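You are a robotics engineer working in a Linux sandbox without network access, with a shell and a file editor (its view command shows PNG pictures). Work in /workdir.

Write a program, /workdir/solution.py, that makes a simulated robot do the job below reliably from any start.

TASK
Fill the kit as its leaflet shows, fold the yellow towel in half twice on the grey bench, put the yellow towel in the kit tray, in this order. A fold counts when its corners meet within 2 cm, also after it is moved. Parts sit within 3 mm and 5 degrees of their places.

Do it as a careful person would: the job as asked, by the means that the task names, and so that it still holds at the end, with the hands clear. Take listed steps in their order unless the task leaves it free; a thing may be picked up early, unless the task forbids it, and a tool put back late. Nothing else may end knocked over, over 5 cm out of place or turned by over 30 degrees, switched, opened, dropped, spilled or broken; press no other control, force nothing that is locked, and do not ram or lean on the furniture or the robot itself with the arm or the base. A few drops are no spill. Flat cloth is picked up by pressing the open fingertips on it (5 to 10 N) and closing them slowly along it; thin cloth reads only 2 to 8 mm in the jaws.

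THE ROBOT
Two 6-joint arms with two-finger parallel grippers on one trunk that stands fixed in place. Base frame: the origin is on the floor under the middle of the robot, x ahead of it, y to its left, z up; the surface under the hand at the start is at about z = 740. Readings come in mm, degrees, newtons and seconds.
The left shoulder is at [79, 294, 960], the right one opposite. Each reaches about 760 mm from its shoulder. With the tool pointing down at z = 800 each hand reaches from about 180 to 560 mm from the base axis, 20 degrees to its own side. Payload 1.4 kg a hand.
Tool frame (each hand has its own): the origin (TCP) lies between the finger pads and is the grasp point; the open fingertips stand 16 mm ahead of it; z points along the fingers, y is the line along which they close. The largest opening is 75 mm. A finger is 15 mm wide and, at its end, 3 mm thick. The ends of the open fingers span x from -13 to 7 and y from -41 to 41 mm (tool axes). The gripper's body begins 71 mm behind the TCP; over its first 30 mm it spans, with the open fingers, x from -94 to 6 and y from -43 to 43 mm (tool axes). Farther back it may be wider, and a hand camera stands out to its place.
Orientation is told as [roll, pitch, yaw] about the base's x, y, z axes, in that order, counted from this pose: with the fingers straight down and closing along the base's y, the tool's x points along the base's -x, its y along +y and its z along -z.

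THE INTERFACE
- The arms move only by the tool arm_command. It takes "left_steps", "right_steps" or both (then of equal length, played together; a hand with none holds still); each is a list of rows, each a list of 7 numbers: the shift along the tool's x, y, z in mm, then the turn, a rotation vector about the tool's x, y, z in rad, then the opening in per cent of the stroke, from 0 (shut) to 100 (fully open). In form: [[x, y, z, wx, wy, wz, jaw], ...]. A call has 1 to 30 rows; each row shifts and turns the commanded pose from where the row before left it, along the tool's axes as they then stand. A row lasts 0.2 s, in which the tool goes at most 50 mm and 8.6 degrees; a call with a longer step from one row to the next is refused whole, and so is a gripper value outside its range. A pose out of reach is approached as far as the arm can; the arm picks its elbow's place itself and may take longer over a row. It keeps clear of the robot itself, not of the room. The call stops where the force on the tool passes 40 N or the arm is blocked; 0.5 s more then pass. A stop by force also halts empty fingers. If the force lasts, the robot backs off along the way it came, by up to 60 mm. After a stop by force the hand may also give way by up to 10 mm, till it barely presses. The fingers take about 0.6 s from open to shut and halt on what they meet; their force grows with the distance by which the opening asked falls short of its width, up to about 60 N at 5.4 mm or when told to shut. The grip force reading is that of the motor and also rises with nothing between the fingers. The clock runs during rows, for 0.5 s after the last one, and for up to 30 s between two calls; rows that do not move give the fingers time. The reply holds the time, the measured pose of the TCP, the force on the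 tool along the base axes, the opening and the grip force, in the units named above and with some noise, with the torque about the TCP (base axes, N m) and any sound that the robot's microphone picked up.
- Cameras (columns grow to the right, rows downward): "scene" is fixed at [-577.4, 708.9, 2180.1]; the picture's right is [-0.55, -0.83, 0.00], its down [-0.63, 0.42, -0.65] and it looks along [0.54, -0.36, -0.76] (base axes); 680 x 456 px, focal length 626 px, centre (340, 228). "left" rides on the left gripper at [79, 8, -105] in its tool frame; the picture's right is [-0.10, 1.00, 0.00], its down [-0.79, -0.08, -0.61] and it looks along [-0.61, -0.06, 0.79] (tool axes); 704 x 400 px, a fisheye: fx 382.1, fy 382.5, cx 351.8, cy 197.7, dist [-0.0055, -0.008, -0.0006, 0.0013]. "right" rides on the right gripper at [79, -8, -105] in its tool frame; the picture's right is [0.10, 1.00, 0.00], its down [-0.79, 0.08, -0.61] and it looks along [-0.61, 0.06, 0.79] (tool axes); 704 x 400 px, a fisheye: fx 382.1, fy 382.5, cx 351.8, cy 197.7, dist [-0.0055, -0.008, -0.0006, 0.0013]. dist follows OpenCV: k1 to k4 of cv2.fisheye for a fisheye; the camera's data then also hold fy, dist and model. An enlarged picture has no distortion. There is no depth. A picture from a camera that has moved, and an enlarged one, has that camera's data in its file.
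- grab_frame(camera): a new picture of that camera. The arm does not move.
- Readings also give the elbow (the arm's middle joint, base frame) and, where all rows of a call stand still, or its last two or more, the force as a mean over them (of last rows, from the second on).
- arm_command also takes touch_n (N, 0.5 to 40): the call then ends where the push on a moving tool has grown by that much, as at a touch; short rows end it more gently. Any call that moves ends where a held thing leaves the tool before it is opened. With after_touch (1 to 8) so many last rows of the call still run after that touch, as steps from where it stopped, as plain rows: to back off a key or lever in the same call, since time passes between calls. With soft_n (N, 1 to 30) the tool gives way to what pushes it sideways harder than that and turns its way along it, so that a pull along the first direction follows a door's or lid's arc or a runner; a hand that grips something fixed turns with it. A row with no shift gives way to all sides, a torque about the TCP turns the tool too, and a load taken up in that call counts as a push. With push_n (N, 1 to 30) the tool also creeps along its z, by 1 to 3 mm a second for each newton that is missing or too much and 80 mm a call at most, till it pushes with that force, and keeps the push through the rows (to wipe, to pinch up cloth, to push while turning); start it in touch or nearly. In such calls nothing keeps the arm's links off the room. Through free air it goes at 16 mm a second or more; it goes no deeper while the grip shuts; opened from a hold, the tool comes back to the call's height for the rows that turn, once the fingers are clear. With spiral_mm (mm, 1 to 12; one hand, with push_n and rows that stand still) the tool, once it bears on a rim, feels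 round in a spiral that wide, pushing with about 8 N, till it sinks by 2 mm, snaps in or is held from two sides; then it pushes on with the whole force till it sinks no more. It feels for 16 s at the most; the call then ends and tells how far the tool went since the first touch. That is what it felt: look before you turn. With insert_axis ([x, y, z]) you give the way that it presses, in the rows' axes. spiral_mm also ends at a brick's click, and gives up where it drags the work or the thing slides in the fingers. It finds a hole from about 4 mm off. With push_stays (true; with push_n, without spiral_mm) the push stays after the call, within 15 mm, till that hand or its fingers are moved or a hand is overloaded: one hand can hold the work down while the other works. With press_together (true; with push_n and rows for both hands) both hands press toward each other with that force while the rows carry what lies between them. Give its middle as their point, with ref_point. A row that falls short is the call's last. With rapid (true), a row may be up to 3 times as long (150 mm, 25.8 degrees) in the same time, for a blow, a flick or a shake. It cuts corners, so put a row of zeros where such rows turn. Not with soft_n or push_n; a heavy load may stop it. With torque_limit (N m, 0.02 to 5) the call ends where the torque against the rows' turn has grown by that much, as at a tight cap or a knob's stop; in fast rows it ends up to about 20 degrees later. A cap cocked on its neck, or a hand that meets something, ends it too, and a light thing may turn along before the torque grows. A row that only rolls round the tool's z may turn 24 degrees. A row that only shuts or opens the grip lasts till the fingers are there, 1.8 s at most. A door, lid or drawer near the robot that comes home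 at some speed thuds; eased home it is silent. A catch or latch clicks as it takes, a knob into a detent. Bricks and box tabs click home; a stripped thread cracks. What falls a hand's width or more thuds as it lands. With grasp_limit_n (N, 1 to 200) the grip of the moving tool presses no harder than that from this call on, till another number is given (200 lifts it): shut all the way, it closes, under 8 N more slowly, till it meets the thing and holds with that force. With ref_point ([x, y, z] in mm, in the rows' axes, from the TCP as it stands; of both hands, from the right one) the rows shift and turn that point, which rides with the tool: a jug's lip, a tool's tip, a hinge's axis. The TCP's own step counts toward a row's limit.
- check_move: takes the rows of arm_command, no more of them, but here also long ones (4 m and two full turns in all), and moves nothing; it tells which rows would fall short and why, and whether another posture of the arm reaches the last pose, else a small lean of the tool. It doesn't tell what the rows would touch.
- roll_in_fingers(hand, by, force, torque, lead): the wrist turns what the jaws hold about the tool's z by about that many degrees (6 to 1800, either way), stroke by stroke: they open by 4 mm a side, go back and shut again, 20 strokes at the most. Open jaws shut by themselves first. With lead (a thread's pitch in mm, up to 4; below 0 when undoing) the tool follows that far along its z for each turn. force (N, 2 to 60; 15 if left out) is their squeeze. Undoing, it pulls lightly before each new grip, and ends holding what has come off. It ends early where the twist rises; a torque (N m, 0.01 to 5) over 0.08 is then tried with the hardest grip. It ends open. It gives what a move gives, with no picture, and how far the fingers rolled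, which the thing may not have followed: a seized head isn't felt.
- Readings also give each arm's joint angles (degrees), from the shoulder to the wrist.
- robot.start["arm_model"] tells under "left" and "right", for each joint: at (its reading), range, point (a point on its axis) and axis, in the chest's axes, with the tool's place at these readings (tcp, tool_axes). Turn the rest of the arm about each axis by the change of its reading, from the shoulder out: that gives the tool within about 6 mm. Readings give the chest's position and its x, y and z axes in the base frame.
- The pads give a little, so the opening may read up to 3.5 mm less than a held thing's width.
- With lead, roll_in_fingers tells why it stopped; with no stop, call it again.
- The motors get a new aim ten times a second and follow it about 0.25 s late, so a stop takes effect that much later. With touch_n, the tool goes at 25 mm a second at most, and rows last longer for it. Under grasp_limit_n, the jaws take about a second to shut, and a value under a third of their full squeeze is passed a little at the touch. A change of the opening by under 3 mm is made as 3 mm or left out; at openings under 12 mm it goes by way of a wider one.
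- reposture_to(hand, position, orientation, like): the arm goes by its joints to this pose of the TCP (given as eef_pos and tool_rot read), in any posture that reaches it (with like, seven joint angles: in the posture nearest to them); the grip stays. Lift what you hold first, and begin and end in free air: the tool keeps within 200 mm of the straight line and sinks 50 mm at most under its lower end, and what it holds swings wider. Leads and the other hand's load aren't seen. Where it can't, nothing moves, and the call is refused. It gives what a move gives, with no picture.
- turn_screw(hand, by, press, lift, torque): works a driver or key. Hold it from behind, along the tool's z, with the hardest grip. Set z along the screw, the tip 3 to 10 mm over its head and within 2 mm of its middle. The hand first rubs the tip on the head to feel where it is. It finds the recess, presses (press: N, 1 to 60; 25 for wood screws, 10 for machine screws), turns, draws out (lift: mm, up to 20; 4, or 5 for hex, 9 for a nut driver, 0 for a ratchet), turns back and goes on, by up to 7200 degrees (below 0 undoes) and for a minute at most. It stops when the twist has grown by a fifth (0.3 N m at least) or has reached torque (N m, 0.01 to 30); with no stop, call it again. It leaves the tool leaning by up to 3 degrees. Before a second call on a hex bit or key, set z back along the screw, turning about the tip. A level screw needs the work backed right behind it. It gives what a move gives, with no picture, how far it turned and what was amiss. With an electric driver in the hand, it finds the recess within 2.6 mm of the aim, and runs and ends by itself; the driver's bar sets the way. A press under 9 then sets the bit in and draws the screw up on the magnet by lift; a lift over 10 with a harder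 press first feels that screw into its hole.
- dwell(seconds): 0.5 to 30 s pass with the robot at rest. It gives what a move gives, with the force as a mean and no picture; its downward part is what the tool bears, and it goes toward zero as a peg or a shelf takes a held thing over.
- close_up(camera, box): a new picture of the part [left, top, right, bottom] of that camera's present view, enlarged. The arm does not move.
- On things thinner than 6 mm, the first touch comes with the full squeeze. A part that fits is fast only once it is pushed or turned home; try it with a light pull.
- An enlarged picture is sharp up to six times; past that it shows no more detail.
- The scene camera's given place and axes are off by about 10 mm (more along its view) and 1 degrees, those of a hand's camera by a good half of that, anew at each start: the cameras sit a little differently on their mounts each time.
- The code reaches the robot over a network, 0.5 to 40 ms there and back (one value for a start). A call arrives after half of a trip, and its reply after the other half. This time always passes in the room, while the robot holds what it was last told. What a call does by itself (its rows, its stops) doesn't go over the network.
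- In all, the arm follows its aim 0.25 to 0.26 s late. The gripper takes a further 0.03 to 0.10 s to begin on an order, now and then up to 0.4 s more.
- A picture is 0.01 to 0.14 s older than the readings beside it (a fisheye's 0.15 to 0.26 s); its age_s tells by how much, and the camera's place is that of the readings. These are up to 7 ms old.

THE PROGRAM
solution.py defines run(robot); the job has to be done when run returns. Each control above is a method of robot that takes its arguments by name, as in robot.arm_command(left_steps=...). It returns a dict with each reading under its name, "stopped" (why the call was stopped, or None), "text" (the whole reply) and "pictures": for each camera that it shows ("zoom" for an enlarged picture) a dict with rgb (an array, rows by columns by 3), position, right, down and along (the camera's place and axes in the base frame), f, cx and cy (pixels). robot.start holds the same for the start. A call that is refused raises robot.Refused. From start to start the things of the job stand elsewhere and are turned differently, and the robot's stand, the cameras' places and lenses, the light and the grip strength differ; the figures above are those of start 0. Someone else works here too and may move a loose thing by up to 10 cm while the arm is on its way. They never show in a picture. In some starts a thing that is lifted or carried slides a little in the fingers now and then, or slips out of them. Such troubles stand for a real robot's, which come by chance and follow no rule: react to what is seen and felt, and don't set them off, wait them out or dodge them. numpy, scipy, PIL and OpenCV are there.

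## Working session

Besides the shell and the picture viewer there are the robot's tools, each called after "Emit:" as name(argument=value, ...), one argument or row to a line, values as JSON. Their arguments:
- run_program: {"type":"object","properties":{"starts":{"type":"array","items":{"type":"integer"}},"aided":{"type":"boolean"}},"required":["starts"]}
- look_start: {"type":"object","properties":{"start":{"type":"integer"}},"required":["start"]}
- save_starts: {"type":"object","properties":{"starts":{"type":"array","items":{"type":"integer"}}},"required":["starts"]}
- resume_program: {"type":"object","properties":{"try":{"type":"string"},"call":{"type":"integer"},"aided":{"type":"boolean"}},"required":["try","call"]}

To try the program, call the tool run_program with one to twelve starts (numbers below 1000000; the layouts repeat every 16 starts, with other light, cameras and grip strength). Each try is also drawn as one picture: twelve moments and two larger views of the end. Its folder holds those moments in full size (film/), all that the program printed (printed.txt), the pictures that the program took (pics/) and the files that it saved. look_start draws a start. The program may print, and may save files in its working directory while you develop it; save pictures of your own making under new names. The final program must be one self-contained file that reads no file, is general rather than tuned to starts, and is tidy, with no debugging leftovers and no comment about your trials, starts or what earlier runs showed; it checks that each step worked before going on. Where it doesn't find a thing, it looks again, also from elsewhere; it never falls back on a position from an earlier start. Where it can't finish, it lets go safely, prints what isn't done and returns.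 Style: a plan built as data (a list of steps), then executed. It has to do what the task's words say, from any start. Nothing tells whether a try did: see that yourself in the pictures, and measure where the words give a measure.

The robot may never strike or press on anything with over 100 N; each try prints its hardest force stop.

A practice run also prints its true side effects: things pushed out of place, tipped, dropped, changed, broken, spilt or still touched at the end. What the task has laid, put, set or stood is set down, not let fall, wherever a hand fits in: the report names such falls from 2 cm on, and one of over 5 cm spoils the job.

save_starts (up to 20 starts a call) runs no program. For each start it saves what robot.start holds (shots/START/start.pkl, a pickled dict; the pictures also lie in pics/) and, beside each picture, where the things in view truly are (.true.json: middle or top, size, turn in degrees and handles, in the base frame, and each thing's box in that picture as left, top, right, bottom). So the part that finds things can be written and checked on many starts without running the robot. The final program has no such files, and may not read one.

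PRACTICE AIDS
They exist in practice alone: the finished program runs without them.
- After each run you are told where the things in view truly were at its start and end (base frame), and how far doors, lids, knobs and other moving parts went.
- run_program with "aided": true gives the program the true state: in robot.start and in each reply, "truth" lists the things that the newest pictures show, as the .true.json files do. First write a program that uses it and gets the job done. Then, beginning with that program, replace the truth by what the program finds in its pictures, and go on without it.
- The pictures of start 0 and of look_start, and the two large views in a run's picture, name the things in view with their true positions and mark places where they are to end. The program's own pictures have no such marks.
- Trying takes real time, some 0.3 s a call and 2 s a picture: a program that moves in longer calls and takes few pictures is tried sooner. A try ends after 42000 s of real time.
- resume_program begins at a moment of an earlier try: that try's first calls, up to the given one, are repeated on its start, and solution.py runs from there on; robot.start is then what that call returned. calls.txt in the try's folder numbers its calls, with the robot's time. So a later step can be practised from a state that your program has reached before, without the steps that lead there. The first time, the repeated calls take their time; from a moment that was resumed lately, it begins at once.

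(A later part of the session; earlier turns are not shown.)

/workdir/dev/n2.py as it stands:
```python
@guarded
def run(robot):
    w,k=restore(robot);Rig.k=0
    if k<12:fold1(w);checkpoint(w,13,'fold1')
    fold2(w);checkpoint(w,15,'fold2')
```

View /workdir/dev/v1.png

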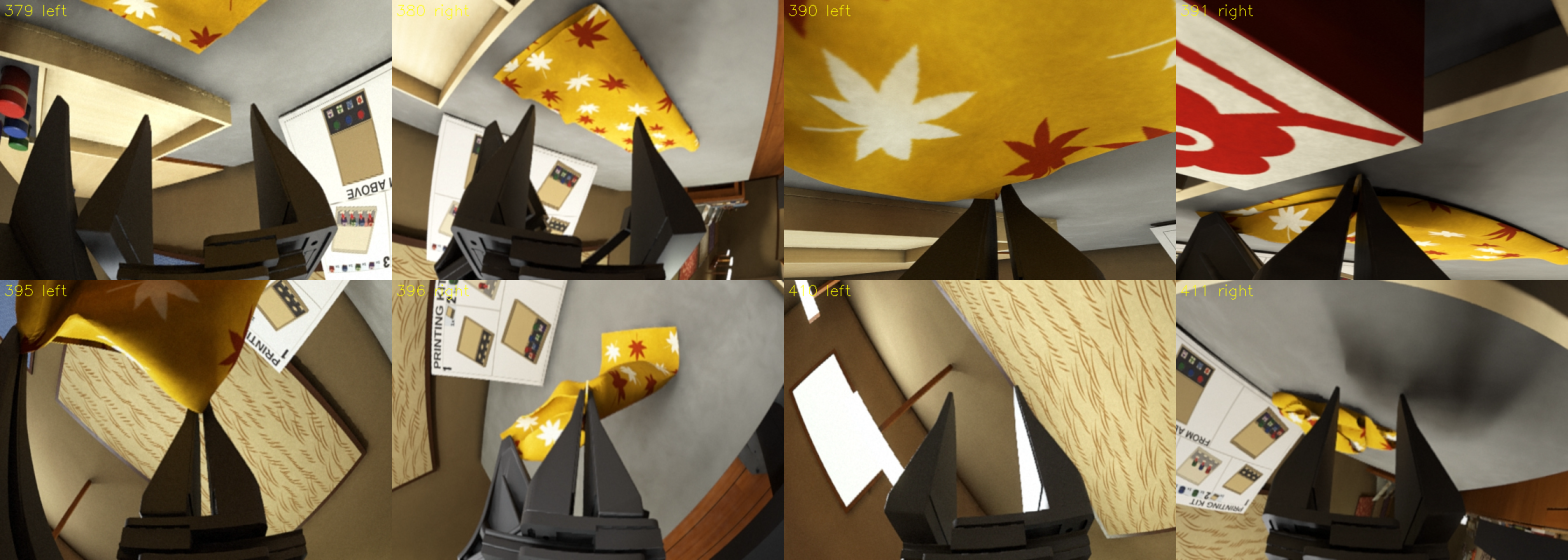

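```bash
cd /workdir && ls && wc -l src/*.py dev/n1.py dev/n2.py && cat go.sh mk.sh lg.sh && cat src/a_base.py
```

```text
__pycache__
dev
go.sh
lg.sh
mk.sh
pics
rn.sh
runs
rv.sh
shots
solution.py
src
src_bite
src_ridge
start0
vt.sh
   495 src/a_base.py
   158 src/b_tray.py
   209 src/c_cell.py
   281 src/d_parts.py
    81 src/e_leaflet.py
   298 src/f_kit.py
   174 src/g_towel.py
   269 src/h_cloth.py
   203 src/i_fold.py
    83 src/j_plan.py
    58 dev/n1.py
     5 dev/n2.py
  2314 total
#!/bin/bash
cd /workdir; printf '@guarded\ndef run(robot):steps(robot,%s)\n' "$1" > dev/m4.py; ./mk.sh dev/m4.py
#!/bin/bash
cd /workdir; cat src/[a-y]_*.py dev/dbg.py "$@" > solution.py; python3 -m py_compile solution.py; cat src/[a-y]_*.py > dev/sol.py; cat >> dev/sol.py <<'F'

import pickle
np.set_printoptions(precision=1,suppress=True,linewidth=200)
VIEWS=[{}]
def log(*a):print(*a)
def views(run):
    L=pickle.load(open(f'/workdir/runs/{run}/views.pkl','rb'))
    for l in L:
        v=View.__new__(View);v.__dict__.update(l['view']);
        if v.rgb.ndim<3:v.rgb=cv2.imdecode(v.rgb,-1);v.clear=cv2.imdecode(v.clear,-1)
        v.clear=v.clear.astype(np.float32);l['view']=v
    return L
def TT(truth):
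    t=truth['kit tray'];return inverse(pose([*t['centre'][:2],740],yawed(t['yaw']+90)))
def _mk(c,d):o=c.__new__(c);o.__dict__.update(d);return o
def _work(d):
    w=_mk(Workplace,d);w.left,w.right=w.arms=[_mk(Arm,{**a,'lens':_mk(View,a['lens'])}) for a in d['arms']];w.orders=[_mk(Part,o) for o in d['orders']]
    w.parts={w.orders[i]:_mk(Part,p) for i,p in d['parts'].items()};w.filled={w.orders[i] for i in d['filled']};w.towel=d['towel'] and _mk(Shape,d['towel']);return w
def cp(run,n):return _work(pickle.load(open(f'/workdir/runs/{run}/cp{n}.pkl','rb'))['w'])
def say(*a):pass
F
#!/bin/bash
cd /workdir; for r in $(ls runs | tail -${1:-1}); do [ ${1:-1} -gt 1 ] && echo "== $r"; grep -v -E " hold |seated|plan seats| take |refind|'jar'| down 1 |CP next [1-9] ${2:+|$2}" runs/$r/out.txt | sed 's/\.\([] ,]\)/\1/g; s/ ,/,/g' | cut -c1-${3:-190}; done
"""Fill the printing kit, fold the yellow towel twice and lay it in the kit tray.

Lengths are in mm. Places are given in the bench frame: its origin lies on the bench under the
middle of the tray as first found, x points to the tray's empty bay, y to the left and z up.
"""
import copy
import itertools
import re
from collections import Counter
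from dataclasses import dataclass
from typing import Callable

import cv2
import numpy as np
from scipy import ndimage
from scipy.optimize import least_squares, linear_sum_assignment
from scipy.spatial.transform import Rotation

HANDS = ("left", "right")
BENCH_HEIGHT = 740.0
STROKE = 75.0
FINGERTIP = 16.0
LONGEST_ROW = (49.0, 8.4)
UP = np.array([0.0, 0.0, 1.0])
FINGERS_DOWN = np.diag([-1.0, 1.0, -1.0])


class Failure(Exception):
    """A step that could not be done."""


# ---------------------------------------------------------------- geometry

def turn(vector):
    return Rotation.from_rotvec(vector).as_matrix()


def turn_vector(matrix):
    return Rotation.from_matrix(matrix).as_rotvec()


def yawed(degrees):
    return turn(np.radians(degrees) * UP)


def pose(position, axes=np.eye(3)):
    result = np.zeros(np.broadcast_shapes(np.shape(position)[:-1], axes.shape[:-2]) + (4, 4))
    result[..., :3, :3], result[..., :3, 3], result[..., 3, 3] = axes, position, 1
    return result


def twist(values):
    """The pose made of a shift and a rotation vector in degrees."""
    return pose(values[:3], turn(np.radians(values[3:])))


def inverse(frame):
    return np.linalg.inv(frame)


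def apply(frame, points):
    return np.asarray(points, float) @ frame[:3, :3].T + frame[:3, 3]


def apply_each(frames, points):
    return points @ np.swapaxes(frames[..., :3, :3], -1, -2) + frames[..., None, :3, 3]


def shifted(frame, shift):
    return pose(shift) @ frame


def at_height(frame, z):
    return shifted(frame, (z - frame[2, 3]) * UP)


def blend(first, second, share):
    axes = first[:3, :3] @ turn(share * turn_vector(first[:3, :3].T @ second[:3, :3]))
    return pose(first[:3, 3] + share * (second[:3, 3] - first[:3, 3]), axes)


def gap(first, second):
    """Distance and angle (degrees) between two poses."""
    step = inverse(first) @ second
    return length(step[:3, 3]), np.degrees(length(turn_vector(step[:3, :3])))


def length(vector):
    return np.linalg.norm(vector, axis=-1)


def unit(vector):
    return vector / (length(vector)[..., None] + 1e-12)


def outside(*excesses):
    """Distance from a box, given how far a point lies beyond each pair of its faces."""
    excess = np.stack(np.broadcast_arrays(*excesses), -1)
    return length(np.maximum(excess, 0)) + np.minimum(excess.max(-1), 0)


def left_of(vector):
    return np.stack([-vector[..., 1], vector[..., 0]], -1)


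def heading(vector):
    return np.degrees(np.arctan2(vector[..., 1], vector[..., 0]))


def toward(degrees):
    return np.stack([np.cos(np.radians(degrees)), np.sin(np.radians(degrees))], -1)


def wrapped(degrees, period=360):
    return (degrees + period / 2) % period - period / 2


def raised(xy, z=0.0):
    xy = np.asarray(xy, float)[..., :2]
    return np.concatenate([xy, np.full(xy.shape[:-1] + (1,), z)], -1)


def levelled(frame):
    """The frame as it would stand upright on the bench."""
    return pose(raised(frame[:3, 3]), yawed(heading(frame[:3, 0])))


def grid(low, high, step):
    xs, ys = (np.arange(a, b + step / 2, step) for a, b in zip(low, high))
    return np.stack(np.meshgrid(xs, ys, indexing="ij"), -1)


def hand_axes(yaw, lean=0.0, roll=0.0):
    """Fingers down, closing across `yaw`; they lean toward `yaw` and roll toward its left."""
    angles = np.stack(np.broadcast_arrays(yaw, roll, np.negative(lean)), -1)
    return Rotation.from_euler("ZXY", angles, degrees=True).as_matrix() @ FINGERS_DOWN


# ---------------------------------------------------------------- cameras

def sample(image, pixels):
    pixels = np.asarray(pixels, np.float32)
    rows = pixels.reshape(-1, 1, 2) if pixels.ndim == 2 else pixels
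    values = cv2.remap(image, rows[..., 0], rows[..., 1], cv2.INTER_LINEAR)
    return values[:, 0] if pixels.ndim == 2 else values


def gripper_hulls(opening, back=58):
    """Corner points of both fingers and of their rail, in the tool frame."""
    inner = opening / 2
    finger = np.array([[7, inner, 16], [7, inner + 3, 16], [-13, inner, 16], [-13, inner + 3, 16],
                       [7, inner, -52], [7, inner + 28, -52], [-back, inner, -52], [-back, inner + 28, -52]])
    half = max(inner + 28, 45)
    rail = np.array(list(itertools.product((7, -94), np.linspace(-half, half, 5), (-56, -100))))
    return [finger, finger * [1, -1, 1], rail]


class View:
    """A picture with its lens and its camera's pose."""

    def __init__(self, picture, frame=None):
        axes = np.array([picture["right"], picture["down"], picture["along"]]).T
        self.read_frame = pose(picture["position"], turn(turn_vector(axes)))
        self.frame = self.read_frame if frame is None else frame
        self.rgb = np.asarray(picture["rgb"], np.uint8)
        self.size = np.array(self.rgb.shape[1::-1])
        self.focal = np.array([picture["f"], picture.get("fy", picture["f"])])
        self.centre = np.array([picture["cx"], picture["cy"]]) - 0.5
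        self.fisheye = np.r_[picture["dist"][::-1], 1] if picture.get("model") == "fisheye" else None
        self.clear = np.ones(self.rgb.shape[:2], np.float32)

    @property
    def eye(self):
        return self.frame[:3, 3]

    def pixels(self, local):
        """Pixels of points given in the camera's own axes."""
        if self.fisheye is None:
            return local[..., :2] / np.maximum(local[..., 2:], 1.0) * self.focal + self.centre
        angle = np.arctan2(length(local[..., :2]), local[..., 2])[..., None]
        return unit(local[..., :2]) * angle * np.polyval(self.fisheye, angle ** 2) * self.focal + self.centre

    def project(self, points):
        return self.pixels(apply(inverse(self.frame), points))

    def rays(self, pixels):
        flat = (np.asarray(pixels, float) - self.centre) / self.focal
        radius = length(flat)[..., None]
        angle = np.arctan(radius)
        for _ in range(0 if self.fisheye is None else 6):
            angle = radius / np.polyval(self.fisheye, angle ** 2)
        return np.concatenate([unit(flat) * np.sin(angle), np.cos(angle)], -1) @ self.frame[:3, :3].T

    def onto(self, pixels, z):
        rays = self.rays(pixels)
        return self.eye + rays * (z - self.eye[2]) / np.minimum(rays[..., 2:], -1e-3)

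    def hide(self, points, margin):
        """Mark the outline of these points as hidden."""
        hull = cv2.convexHull(np.clip(self.project(points), -9000, 9000).astype(np.int32))
        cv2.fillConvexPoly(self.clear, hull, 0)
        cv2.polylines(self.clear, [hull], True, 0, max(1, int(2 * margin)))

    def colours(self, points):
        """The colour seen at each point, and whether the point is in plain view."""
        pixels = self.project(points)
        return sample(self.rgb, pixels), sample(self.clear, pixels) > 0.99


# ---------------------------------------------------------------- arms

class Arm:
    """Kinematics of one arm, with the errors of its readings as learnt from its camera.

    Angles are those of the six moving joints in radians, counted from a straight, level arm.
    """

    JOINTS = [0, 1, 3, 4, 5, 6]
    # Expected size of the errors: stand (mm, degrees), joints 2 to 6, camera mount, sag.
    ERROR_SIZE = np.array([60, 60, 4, 0.5, 0.5, 10, 0.5, 0.7, 3, 3, 3, 6, 6, 6, 0.5, 0.5, 0.5,
                           0.4, 0.4, 0.4, 0.3])
    USUAL_SAG = np.array([0.4, -0.2, 0.9, 0.4])
    STIFFNESS = np.array([80, 80, 80, 10, 10, 10]) * 1000.0
    FRICTION = np.radians([0.15, 0.4, 0.35, 0.28, 0.1, 0.2])
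    # Balls (tool frame x, y, z, radius) that the robot keeps off its own body.
    GUARD = np.array([[x, side * y, z, radius] for side in (-1, 1) for x, y, z, radius in (
        (-9, 3, 4, 32), (-80, 27, -65, 27), (-5, 35, -58, 21), (-94, 18, -97, 8),
        (91, 9, -127, 12), (-45, 0, -168, 35))])
    # Radii of the same balls, of the wrist's two motors and of the arm behind them, that the two arms keep apart.
    BALL_RADII = np.array([15, 9, 9, 12, 17, 43] * 2 + [42, 53] + [40] * 4 + [55] * 3)

    def __init__(self, hand, start):
        model = start["arm_model"][hand]
        chest = np.array(start["chest position"])
        points = np.array(model["point"])[self.JOINTS] + chest
        tool = pose(model["tcp"] + chest, turn(turn_vector(np.array(model["tool_axes"]).T)))
        wrist = points[5] + tool[:3, 2] * ((points[4] - points[5]) @ tool[:3, 2])
        self.hand = hand
        self.pivot = raised(points[0], points[1][2])
        self.links = length(np.diff([self.pivot, *points[1:4], wrist], axis=0))
        self.wrist = apply(inverse(tool), wrist)
        mirrored = -np.sign(model["axis"][0][2])
        travel = np.radians(np.array(model["range"]).T - model["at"])[:, self.JOINTS]
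        self.limits = self.inverse_kinematics(tool) + np.sort(travel * [mirrored, 1, 1, 1, mirrored, mirrored], 0)
        self.lens = View(start["pictures"][hand])
        self.jaw = STROKE
        self.note(start)
        self.forget_command()
        self.read_mount = inverse(self.read_tool) @ self.lens.read_frame
        self.rough_stand = pose(-BENCH_HEIGHT * UP)
        self.set_errors(np.zeros(len(self.ERROR_SIZE)))
        self.calibrated = False

    def note(self, reply):
        if self.hand + "_eef_pos" in reply:
            axes = Rotation.from_euler("xyz", reply[self.hand + "_tool_rot"], degrees=True).as_matrix()
            self.read_tool = pose(reply[self.hand + "_eef_pos"], axes @ FINGERS_DOWN)
            self.width = reply[self.hand + "_width"]

    def forget_command(self):
        self.command, self.lead = self.read_tool, np.zeros(6)

    def rows_through(self, tools, openings):
        """Command rows through these poses, one each; every joint is led by as much as friction holds it back."""
        commands, last = [self.command], self.inverse_kinematics(self.command) - self.lead
        for angles in self.allowed(self.angles_for(np.array(tools))):
            self.lead, last = np.clip(self.lead + 4 * (angles - last), -self.FRICTION, self.FRICTION), angles
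            command = self.forward_kinematics(angles + self.lead)
            commands.append(blend(commands[-1], command, 1 / max(1, *np.divide(gap(commands[-1], command), LONGEST_ROW))))
        self.command = commands[-1]
        steps = inverse(commands[:-1]) @ commands[1:]
        jaws = np.broadcast_to(openings, len(tools)) * 100 / STROKE
        rows = np.c_[steps[:, :3, 3], turn_vector(steps[:, :3, :3]), np.clip(jaws, 0, 100)]
        return np.where(abs(rows) < 1e-8, 0, rows)

    def set_errors(self, errors):
        self.errors = errors
        self.stand = self.rough_stand @ pose(self.pivot) @ twist(errors[:6]) @ pose(-self.pivot)
        self.offsets = np.radians(np.r_[0, errors[6:11]])
        self.mount = self.read_mount @ twist(errors[11:17])
        self.sag = np.radians(self.USUAL_SAG + errors[17:])

    def inverse_kinematics(self, tool):
        wrist = tool[..., :3, :3] @ self.wrist + tool[..., :3, 3] - self.pivot
        azimuth = np.arctan2(wrist[..., 1], wrist[..., 0])
        axes = turn(-azimuth[..., None] * UP) @ tool[..., :3, :3] @ FINGERS_DOWN
        pitch = np.arctan2(axes[..., 0, 2], axes[..., 2, 2]) + np.pi / 2
        offset, upper, fore, hand = self.links
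        out = length(wrist[..., :2]) - offset - hand * np.cos(pitch)
        down = -wrist[..., 2] - hand * np.sin(pitch)
        elbow = np.arccos(np.clip((out ** 2 + down ** 2 - upper ** 2 - fore ** 2) / (2 * upper * fore), -1, 1))
        shoulder = np.arctan2(down, out) - np.arctan2(fore * np.sin(elbow), upper + fore * np.cos(elbow))
        return np.stack([-azimuth, shoulder, elbow, pitch - shoulder - elbow,
                         -np.arcsin(np.clip(axes[..., 1, 2], -1, 1)),
                         np.arctan2(axes[..., 1, 0], axes[..., 1, 1])], -1)

    def forward_kinematics(self, angles):
        slopes = np.cumsum(angles[..., 1:4], -1)
        out, down = self.links[0] + np.cos(slopes) @ self.links[1:], np.sin(slopes) @ self.links[1:]
        wrist = np.stack([out * np.cos(angles[..., 0]), -out * np.sin(angles[..., 0]), -down], -1)
        hand = Rotation.from_euler("YXZ", np.concatenate([slopes[..., 2:] - np.pi / 2, angles[..., 4:]], -1))
        axes = turn(-angles[..., :1] * UP) @ hand.as_matrix() @ FINGERS_DOWN
        return pose(self.pivot + wrist - axes @ self.wrist, axes)

    def deviation(self, angles):
        """True joint angles less the read ones."""
        levers = np.cos(np.cumsum(angles[..., 1:4], -1))
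        side, pitch = angles[..., 4], angles[..., 1:4].sum(-1)
        loads = np.stack([levers @ [1, 0.7, 0.3] - 1, levers[..., 1:] @ [1, 0.4] - 1,
                          levers[..., 2] * (0.4 + 0.6 * np.cos(side)), -np.sin(side) * np.sin(pitch)], -1)
        result = np.zeros_like(angles) + self.offsets
        result[..., 1:5] += self.sag * loads
        return result

    def true_pose(self, read_tool):
        angles = self.inverse_kinematics(read_tool)
        return self.stand @ self.forward_kinematics(angles + self.deviation(angles))

    def angles_for(self, tool):
        """The joint readings at which the tool truly has this pose."""
        angles = self.inverse_kinematics(inverse(self.stand) @ tool)
        return angles - self.deviation(angles - self.deviation(angles))

    def allowed(self, angles):
        """The nearest angles that keep off the joints' ends and off a stretched elbow."""
        return np.clip(angles, self.limits[0] + np.radians([1, 1, 22, 1, 1, 1]), self.limits[1] - np.radians(1))

    def slack(self, tool):
        """Degrees left to the nearest joint limit or to a stretched elbow; negative out of reach."""
        angles = self.angles_for(np.asarray(tool))
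        room = np.minimum(angles - self.limits[0], self.limits[1] - angles).min(-1)
        return np.degrees(np.minimum(room, angles[..., 2] - np.radians(16)))

    def body_room(self, tool):
        """Distance of the hand from the robot's own platform, shoulders and mast."""
        x, y, z = np.moveaxis(apply_each(inverse(self.stand) @ tool, self.GUARD[:, :3]), -1, 0)
        platform = outside(x - 158, abs(y) - 432, abs(z - 828) - 33)
        shoulders = outside(np.hypot(x - 60, abs(y) - 300) - 55, abs(z - 920) - 60)
        return (np.min([platform, shoulders, np.hypot(x, y) - 60], 0) - self.GUARD[:, 3]).min(-1)

    def balls(self, tools):
        """The middles of the balls that cover the hand and the arm, for each tool pose."""
        angles = self.angles_for(tools)
        slopes = np.cumsum(angles[:, 1:4], -1)
        slopes = np.c_[slopes, slopes[:, 2] - np.pi / 2]
        stations = np.subtract.outer([4, 2.15, 1.8, 1.6, 1.4, 1.2, 1, 0.75, 0.5], np.arange(4))
        links = (np.r_[self.links[1:], 64] * np.clip(stations, 0, 1)).T
        out, down = self.links[0] + np.cos(slopes) @ links, np.sin(slopes) @ links
        forearm = np.stack([out * np.cos(angles[:, :1]), -out * np.sin(angles[:, :1]), -down], -1)
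        return np.concatenate([apply_each(tools, self.GUARD[:, :3]), apply(self.stand, self.pivot + forearm)], 1)

    def preloaded(self, tool, force):
        """The pose to aim at so that the fingertips, held at `tool`, exert this force."""
        angles = self.angles_for(tool)
        tips = self.true_pose(self.forward_kinematics(angles + 1e-4 * np.eye(7, 6))) @ [0, 0, FINGERTIP, 1]
        torques = (tips[:6, :3] - tips[6, :3]) @ force / 1e-4
        return self.true_pose(self.forward_kinematics(angles + torques / self.STIFFNESS))

    @property
    def tool(self):
        return self.true_pose(self.read_tool)

    @property
    def aim(self):
        """Where the tool was last sent."""
        return self.true_pose(self.forward_kinematics(self.inverse_kinematics(self.command) - self.lead))

    @property
    def shoulder(self):
        return apply(self.stand, self.pivot)

    def bearing(self, point):
        return heading(np.asarray(point)[..., :2] - self.shoulder[:2])

    def outline(self, opening):
        """Points on the outside of the hand and its camera, in the tool frame."""
        camera = self.mount[:3, 3] + np.array(list(itertools.product((-18, 22), (-20, 20), (-24, 8))))
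        wrist = self.wrist + np.array(list(itertools.product((-55, 55), (-55, 55), (0,))))
        return np.vstack(gripper_hulls(opening) + [camera, wrist])

    def joint_path(self, tools):
        """Poses a row apart that lead through these poses with the joints turning evenly."""
        corners = self.allowed(self.angles_for(np.array(tools)))
        angles = np.vstack([np.linspace(*ends, 200) for ends in zip(corners, corners[1:])])
        fine = self.true_pose(self.forward_kinematics(angles))
        steps = inverse(fine[:-1]) @ fine[1:]
        effort = np.cumsum(np.maximum(length(steps[:, :3, 3]) / 38, length(turn_vector(steps[:, :3, :3])) / 0.11))
        return fine[1:][np.searchsorted(effort, np.linspace(0, effort[-1], int(effort[-1]) + 2)[1:])]

    def calibrate(self, sightings):
        """Fit the errors to pairs of read and true camera poses; returns each pair's misfit."""
        read, true = (np.array(frames) for frames in zip(*sightings))
        if len(sightings) == 1:
            self.rough_stand = levelled(true[0]) @ inverse(levelled(read[0])) @ pose(-BENCH_HEIGHT * UP)
        ahead = pose([0, 0, 220])

        def misfits(errors):
            self.set_errors(errors)
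            off = inverse(true @ ahead) @ self.true_pose(read @ inverse(self.read_mount)) @ self.mount @ ahead
            return np.c_[off[:, :3, 3] / 0.5, np.degrees(turn_vector(off[:, :3, :3])) / 0.15]

        def residuals(errors):
            return np.r_[misfits(errors).ravel(), errors / self.ERROR_SIZE]

        best = least_squares(residuals, self.errors, x_scale=self.ERROR_SIZE, method="lm", ftol=1e-4)
        return np.sqrt(np.mean(misfits(best.x) ** 2, 1))


def arms_apart(first, second):
    """The room between two arms, each given with its tool poses, for every pair of poses."""
    ones, others = (arm.balls(tools) for arm, tools in (first, second))
    distances = length(ones[:, None, :, None] - others[:, None])
    return (distances - np.add.outer(Arm.BALL_RADII, Arm.BALL_RADII)).min((2, 3))


class Rig:
    """Moves the arms and takes pictures, all in the bench frame."""

    def __init__(self, robot):
        self.robot = robot
        self.left, self.right = self.arms = [Arm(hand, robot.start) for hand in HANDS]

    def other(self, arm):
        return self.right if arm is self.left else self.left

    def call(self, control, **arguments):
        reply = getattr(self.robot, control)(**arguments)
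        for arm in self.arms:
            arm.note(reply)
        return reply

    def play(self, rows, **options):
        """Send rows for one or both arms; returns why they were stopped, if they were."""
        steps = {arm.hand + "_steps": values.tolist() for arm, values in rows.items()}
        reply = self.call("arm_command", **steps, **options)
        for arm, values in rows.items():
            arm.jaw = values[-1, 6] * STROKE / 100
            if reply["stopped"] or f"{arm.hand} hand out of reach" in reply["text"]:
                arm.forget_command()
        return reply["stopped"]

    def follow(self, paths, openings=None, **options):
        """Take each arm through its poses, a row each; cloth that brushes off the fingers does not end the move."""
        done, count = 0, max(map(len, paths.values()))
        jaws = {arm: np.broadcast_to(arm.jaw if openings is None else openings, count) for arm in paths}
        while done < count:
            part = slice(done, done + 30)
            stopped = self.play({arm: arm.rows_through(paths[arm][part], jaws[arm][part]) for arm in paths}, **options)
            loss = re.search(r"row (\d+).*left the tool", stopped or "")
            if stopped and not loss:
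                return
            done += max(int(loss[1]) - 1, 1) if loss else 30

    def move(self, paths, step=39.0, rest=0, **options):
        """Take each arm in straight lines through its poses, the arms keeping time."""
        corners = {arm: [arm.aim, *path] for arm, path in paths.items()}
        fine = {arm: [] for arm in paths}
        for k in range(max(map(len, paths.values()))):
            spans = np.array([gap(*path[k:k + 2]) for path in corners.values()])
            count = max(1, int(np.ceil((spans / [step, 6.5]).max())))
            for arm, path in corners.items():
                fine[arm] += [blend(*path[k:k + 2], (i + 1) / count) for i in range(count)]
        self.follow({arm: path + path[-1:] * rest for arm, path in fine.items()}, **options)

    def settle(self, goals, tolerance=1.5, tries=3):
        """Make up for what friction leaves undone."""
        for _ in range(tries):
            misses = {arm: (goal - arm.tool)[:3, 3] for arm, goal in goals.items()}
            SETTLE.append(round(float(max(map(length, misses.values()))), 1))
            if max(map(length, misses.values())) <= tolerance:
                return
            self.move({arm: [shifted(arm.aim, 0.7 * miss)] for arm, miss in misses.items()}, step=3, rest=1)

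    def set_jaws(self, openings, **options):
        self.play({arm: np.array([[0] * 6 + [100 * openings[arm] / STROKE]] * 2) for arm in openings}, **options)

    def bear_down(self, arms, newtons):
        """Press on what the hands touch with this force."""
        self.move({arm: [arm.preloaded(arm.tool, -newtons * UP)] for arm in arms}, step=6, rest=1)

    def look(self, arm, at=None):
        """A picture from the hand's camera, enlarged round the points `at` if given."""
        if at is None:
            picture = self.call("grab_frame", camera=arm.hand)["pictures"][arm.hand]
        else:
            pixels = arm.lens.pixels(apply(inverse(arm.tool @ arm.mount), at))
            low = np.clip(pixels.min(0), 0, arm.lens.size - 40)
            high = np.clip(pixels.max(0), low + 40, arm.lens.size)
            box = [int(value) for value in (*low, *high)]
            picture = self.call("close_up", camera=arm.hand, box=box)["pictures"]["zoom"]
        view = View(picture)
        view.frame = arm.tool @ arm.mount @ inverse(arm.read_tool @ arm.read_mount) @ view.read_frame
        for hull in gripper_hulls(arm.width):
            view.hide(apply(arm.tool, hull), view.focal[0] * (0.02 if arm.calibrated else 0.06))
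        return view
```

```bash
cd /workdir && cat src/g_towel.py
```

```text
# ---------------------------------------------------------------- seeing the towel

TOWEL_SIDE = 320.0
CELL = 2.0
# The doubled towel is laid at this heading, so that neither fold needs one hand right behind the other.
SLANT = 35.0


@dataclass
class Corner:
    """A corner of an outline: its tip, where its two sides would meet, their angle and the heading that halves it."""

    tip: np.ndarray
    apex: np.ndarray
    angle: float
    inward: float

    @property
    def bluntness(self):
        return float((self.tip - self.apex) @ toward(self.inward))

    @property
    def doubt(self):
        """How unlike one of the towel's own corners it is."""
        return abs(self.angle - 88) / (15 if self.angle > 88 else 30) + max(self.bluntness - 6, 0) / 5

    def hem(self, side):
        """The place and the axis for a pinch across the side that leaves the corner (1) or leads to it (-1).

        A pinch across the corner itself would leave a dog-ear.
        """
        along = self.inward - side * self.angle / 2
        return self.tip + 27 * toward(along) + 14 * toward(along + 90 * side), along + 90 * side


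class Shape:
    """The towel's outline on the bench: points a cell apart, running anticlockwise, and its share of the open towel's area."""

    def __init__(self, mask, origin, convex):
        contours = cv2.findContours(np.uint8(mask), cv2.RETR_EXTERNAL, cv2.CHAIN_APPROX_NONE)[0]
        contour = max(contours, key=cv2.contourArea)
        contour = cv2.convexHull(contour, clockwise=True) if convex else contour
        points = origin + CELL * contour[:, 0, ::-1]
        run = np.cumsum(length(points - np.roll(points, 1, 0)))
        points = [np.interp(np.arange(0, run[-1], CELL), run, axis, period=run[-1]) for axis in points.T]
        self.points = ndimage.gaussian_filter1d(points, 1.2, mode="wrap").T
        self.share = cv2.contourArea(contour) * (CELL / TOWEL_SIDE) ** 2

    def corners(self):
        def chord(first, last):
            return unit(np.roll(self.points, -last, 0) - np.roll(self.points, -first, 0))

        bend = wrapped(heading(chord(0, 14)) - heading(chord(-14, 0)))
        corners = []
        for k in np.flatnonzero((bend > 28) & (bend == ndimage.maximum_filter1d(bend, 31, mode="wrap"))):
            near, before, after = np.roll(self.points, 12 - k, 0)[:25], chord(-28, -12)[k], chord(12, 28)[k]
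            angle = 180 - wrapped(heading(after) - heading(before))
            inward = heading(after) + angle / 2
            apex = near[0] + before * np.linalg.lstsq(np.c_[before, after], near[-1] - near[0], rcond=0.1)[0][0]
            corners.append(Corner(near[np.argmin(near @ toward(inward))], apex, angle, inward))
        return corners

    def quadrangle(self):
        """The corners of the outline's rectangle: near right, far right, far left and near left."""
        frame, size, _ = self.rectangle()
        apexes = apply(frame, raised(size / 2 * [[-1, -1], [1, -1], [1, 1], [-1, 1]]))[:, :2]
        return [Corner(self.points[np.argmin(length(self.points - apex))], apex, 90, heading(frame[:3, 0]) + 45 + 90 * k)
                for k, apex in enumerate(apexes)]

    def rectangle(self):
        """The rectangle along the outline's sides: its frame, its size and how far the outline strays from it."""
        middle, size, yaw = cv2.minAreaRect(np.float32(self.points))

        def strays(values):
            x, y, _ = apply(inverse(pose(raised(values[:2]), yawed(values[2]))), raised(self.points)).T
            return outside(abs(x) - values[3] / 2, abs(y) - values[4] / 2)

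        usual = SLANT / 2 + wrapped(yaw - SLANT / 2, 90)
        size = size[::-1] if round((yaw - usual) / 90) % 2 else size
        best = least_squares(strays, [*middle, usual, *size], loss="cauchy", f_scale=2.0).x
        return pose(raised(best[:2]), yawed(best[2])), best[3:], abs(strays(best)).max()


def local_mean(values, mask, spread):
    weights = cv2.GaussianBlur(np.float32(mask), (0, 0), spread / CELL)
    return cv2.GaussianBlur(np.float32(values * mask), (0, 0), spread / CELL) / (weights + 1e-9)


def towel_cells(work, view, cells):
    """Which cells of the bench this picture shows, and which of them the towel covers."""
    for order, frame in known_frames(work, None).items():
        view.hide(body_points(order.kind, frame, 3), 2)
    for arm in work.arms:
        for middle in arm.balls(arm.tool[None])[0, -7:]:
            if apply(inverse(view.frame), middle)[2] > 70:
                view.hide(middle + 55 * np.r_[view.frame[:3, :2].T, -view.frame[:3, :2].T], 6)
    pixels = view.project(cells)
    colours = sample(balanced(work, view), pixels)
    seen = (sample(view.clear, pixels) > 0.99) & (unit(view.eye - cells)[..., 2] > 0.55)
    seen &= work.leaflet_room(cells) > 4
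    view.hide(tray_box(work.tray), 3)
    on_bench = seen & (sample(view.clear, pixels) > 0.99)
    saturation = length(chroma(colours)) * seen
    dyed = on_bench & (saturation > 0.55 * np.median(np.r_[saturation[on_bench & (saturation > 0.33)], 0.6]))
    dyed = cv2.morphologyEx(np.uint8(dyed), cv2.MORPH_OPEN, np.ones((3, 3))) > 0
    away = ndimage.distance_transform_edt(~dyed) * CELL
    red, green, blue = np.moveaxis(colours, -1, 0)
    cloth, bench = local_mean(red, dyed, 16), local_mean(red, on_bench & (away > 12), 20)
    white = on_bench & (away < 22) & (red > np.maximum((cloth + bench) / 2, 1.1 * bench))
    # The tray's wood is yellowish too, but pale where it is lit.
    yellowness = np.maximum(green - blue, red - green) * seen
    in_tray = ~on_bench & (yellowness > 0.62 * np.median(np.r_[yellowness[yellowness > 0.5], [0.8] * 500]))
    return seen, dyed | white | in_tray


def see_towel(work, level=2.0, convex=False):
    """Look at the towel from above, first where it is expected, till all its outline is seen."""
    cells = raised(grid(*BENCH + [[4], [-4]], CELL), level)
    unknown = (work.leaflet_room(cells) > 12) & (parts_room(work, cells, None) > 40)
    mask, votes = np.zeros(cells.shape[:2], bool), np.zeros(cells.shape[:2])
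    wanted = work.towel_area
    for _ in range(10):
        wanted = wanted[work.random.permutation(len(wanted))[:80]]
        arm = min(work.arms, key=lambda arm: length(wanted.mean(0) + [0, 200, 0] - arm.shoulder))
        work.park(work.other(arm))
        if not work.face(arm, wanted, border=14, within=650, steepness=0.72).any() and mask.any():
            break
        work.tag = 'towel'
        seen, cloth = towel_cells(work, work.look(arm), cells)
        votes, unknown = votes + 2 * cloth - seen, unknown & ~seen
        mask = ndimage.binary_fill_holes(ndimage.binary_closing(votes > 0, iterations=2))
        labels, _ = ndimage.label(ndimage.binary_opening(mask, iterations=2))
        sizes = np.bincount(labels.ravel(), minlength=2)[1:] * CELL ** 2
        mask = (labels == np.argmax(sizes) + 1) & (sizes.max() > 2500)
        away = ndimage.distance_transform_edt(~mask) * CELL * mask.any()
        if (unknown & ~mask & (away < 7)).sum() < 10:
            break
        wanted = cells[unknown & (away < 70)]
    if not mask.any():
        raise Failure("the towel is nowhere to be seen")
    work.towel = Shape(mask, cells[0, 0, :2], convex)
    work.towel_area = cells[(away > 10) & (away < 20)]
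    VIEWS[-1].update(shape=work.towel.points)
    show(work)


def lying_end(work, guess, width, *lifted):
    """The frame of the strip's end, with x along the strip, as both hands see it past the points `lifted`."""
    cells = apply(guess, raised(grid([-80, -width / 2 - 50], [60, width / 2 + 50], CELL), 2))
    points, covered = [], []
    for arm in work.arms:
        work.tag = 'snap'
        view = work.look(arm)
        for hull in lifted:
            view.hide(hull, 4)
        seen, cloth = towel_cells(work, view, cells)
        points.append(cells[seen])
        covered.append(cloth[seen])
    points, covered = np.concatenate(points), np.concatenate(covered)

    def frame(values):
        return guess @ pose(raised(values[:2]), yawed(values[2]))

    def misfits(values, blur):
        x, y, _ = apply(inverse(frame(values)), points).T
        return np.r_[0.5 - 0.5 * np.tanh(outside(-x, abs(y) - width / 2) / blur) - covered, 0.01 * values]

    values = np.zeros(3)
    for blur in (12, 3):
        values = least_squares(misfits, values, args=(blur,)).x
    log('lying end', values, len(points), covered.mean(), np.mean(abs(misfits(values, 1)) > 0.5), apply(frame(values), [0, -width / 2, 0]))
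    return frame(values)
```

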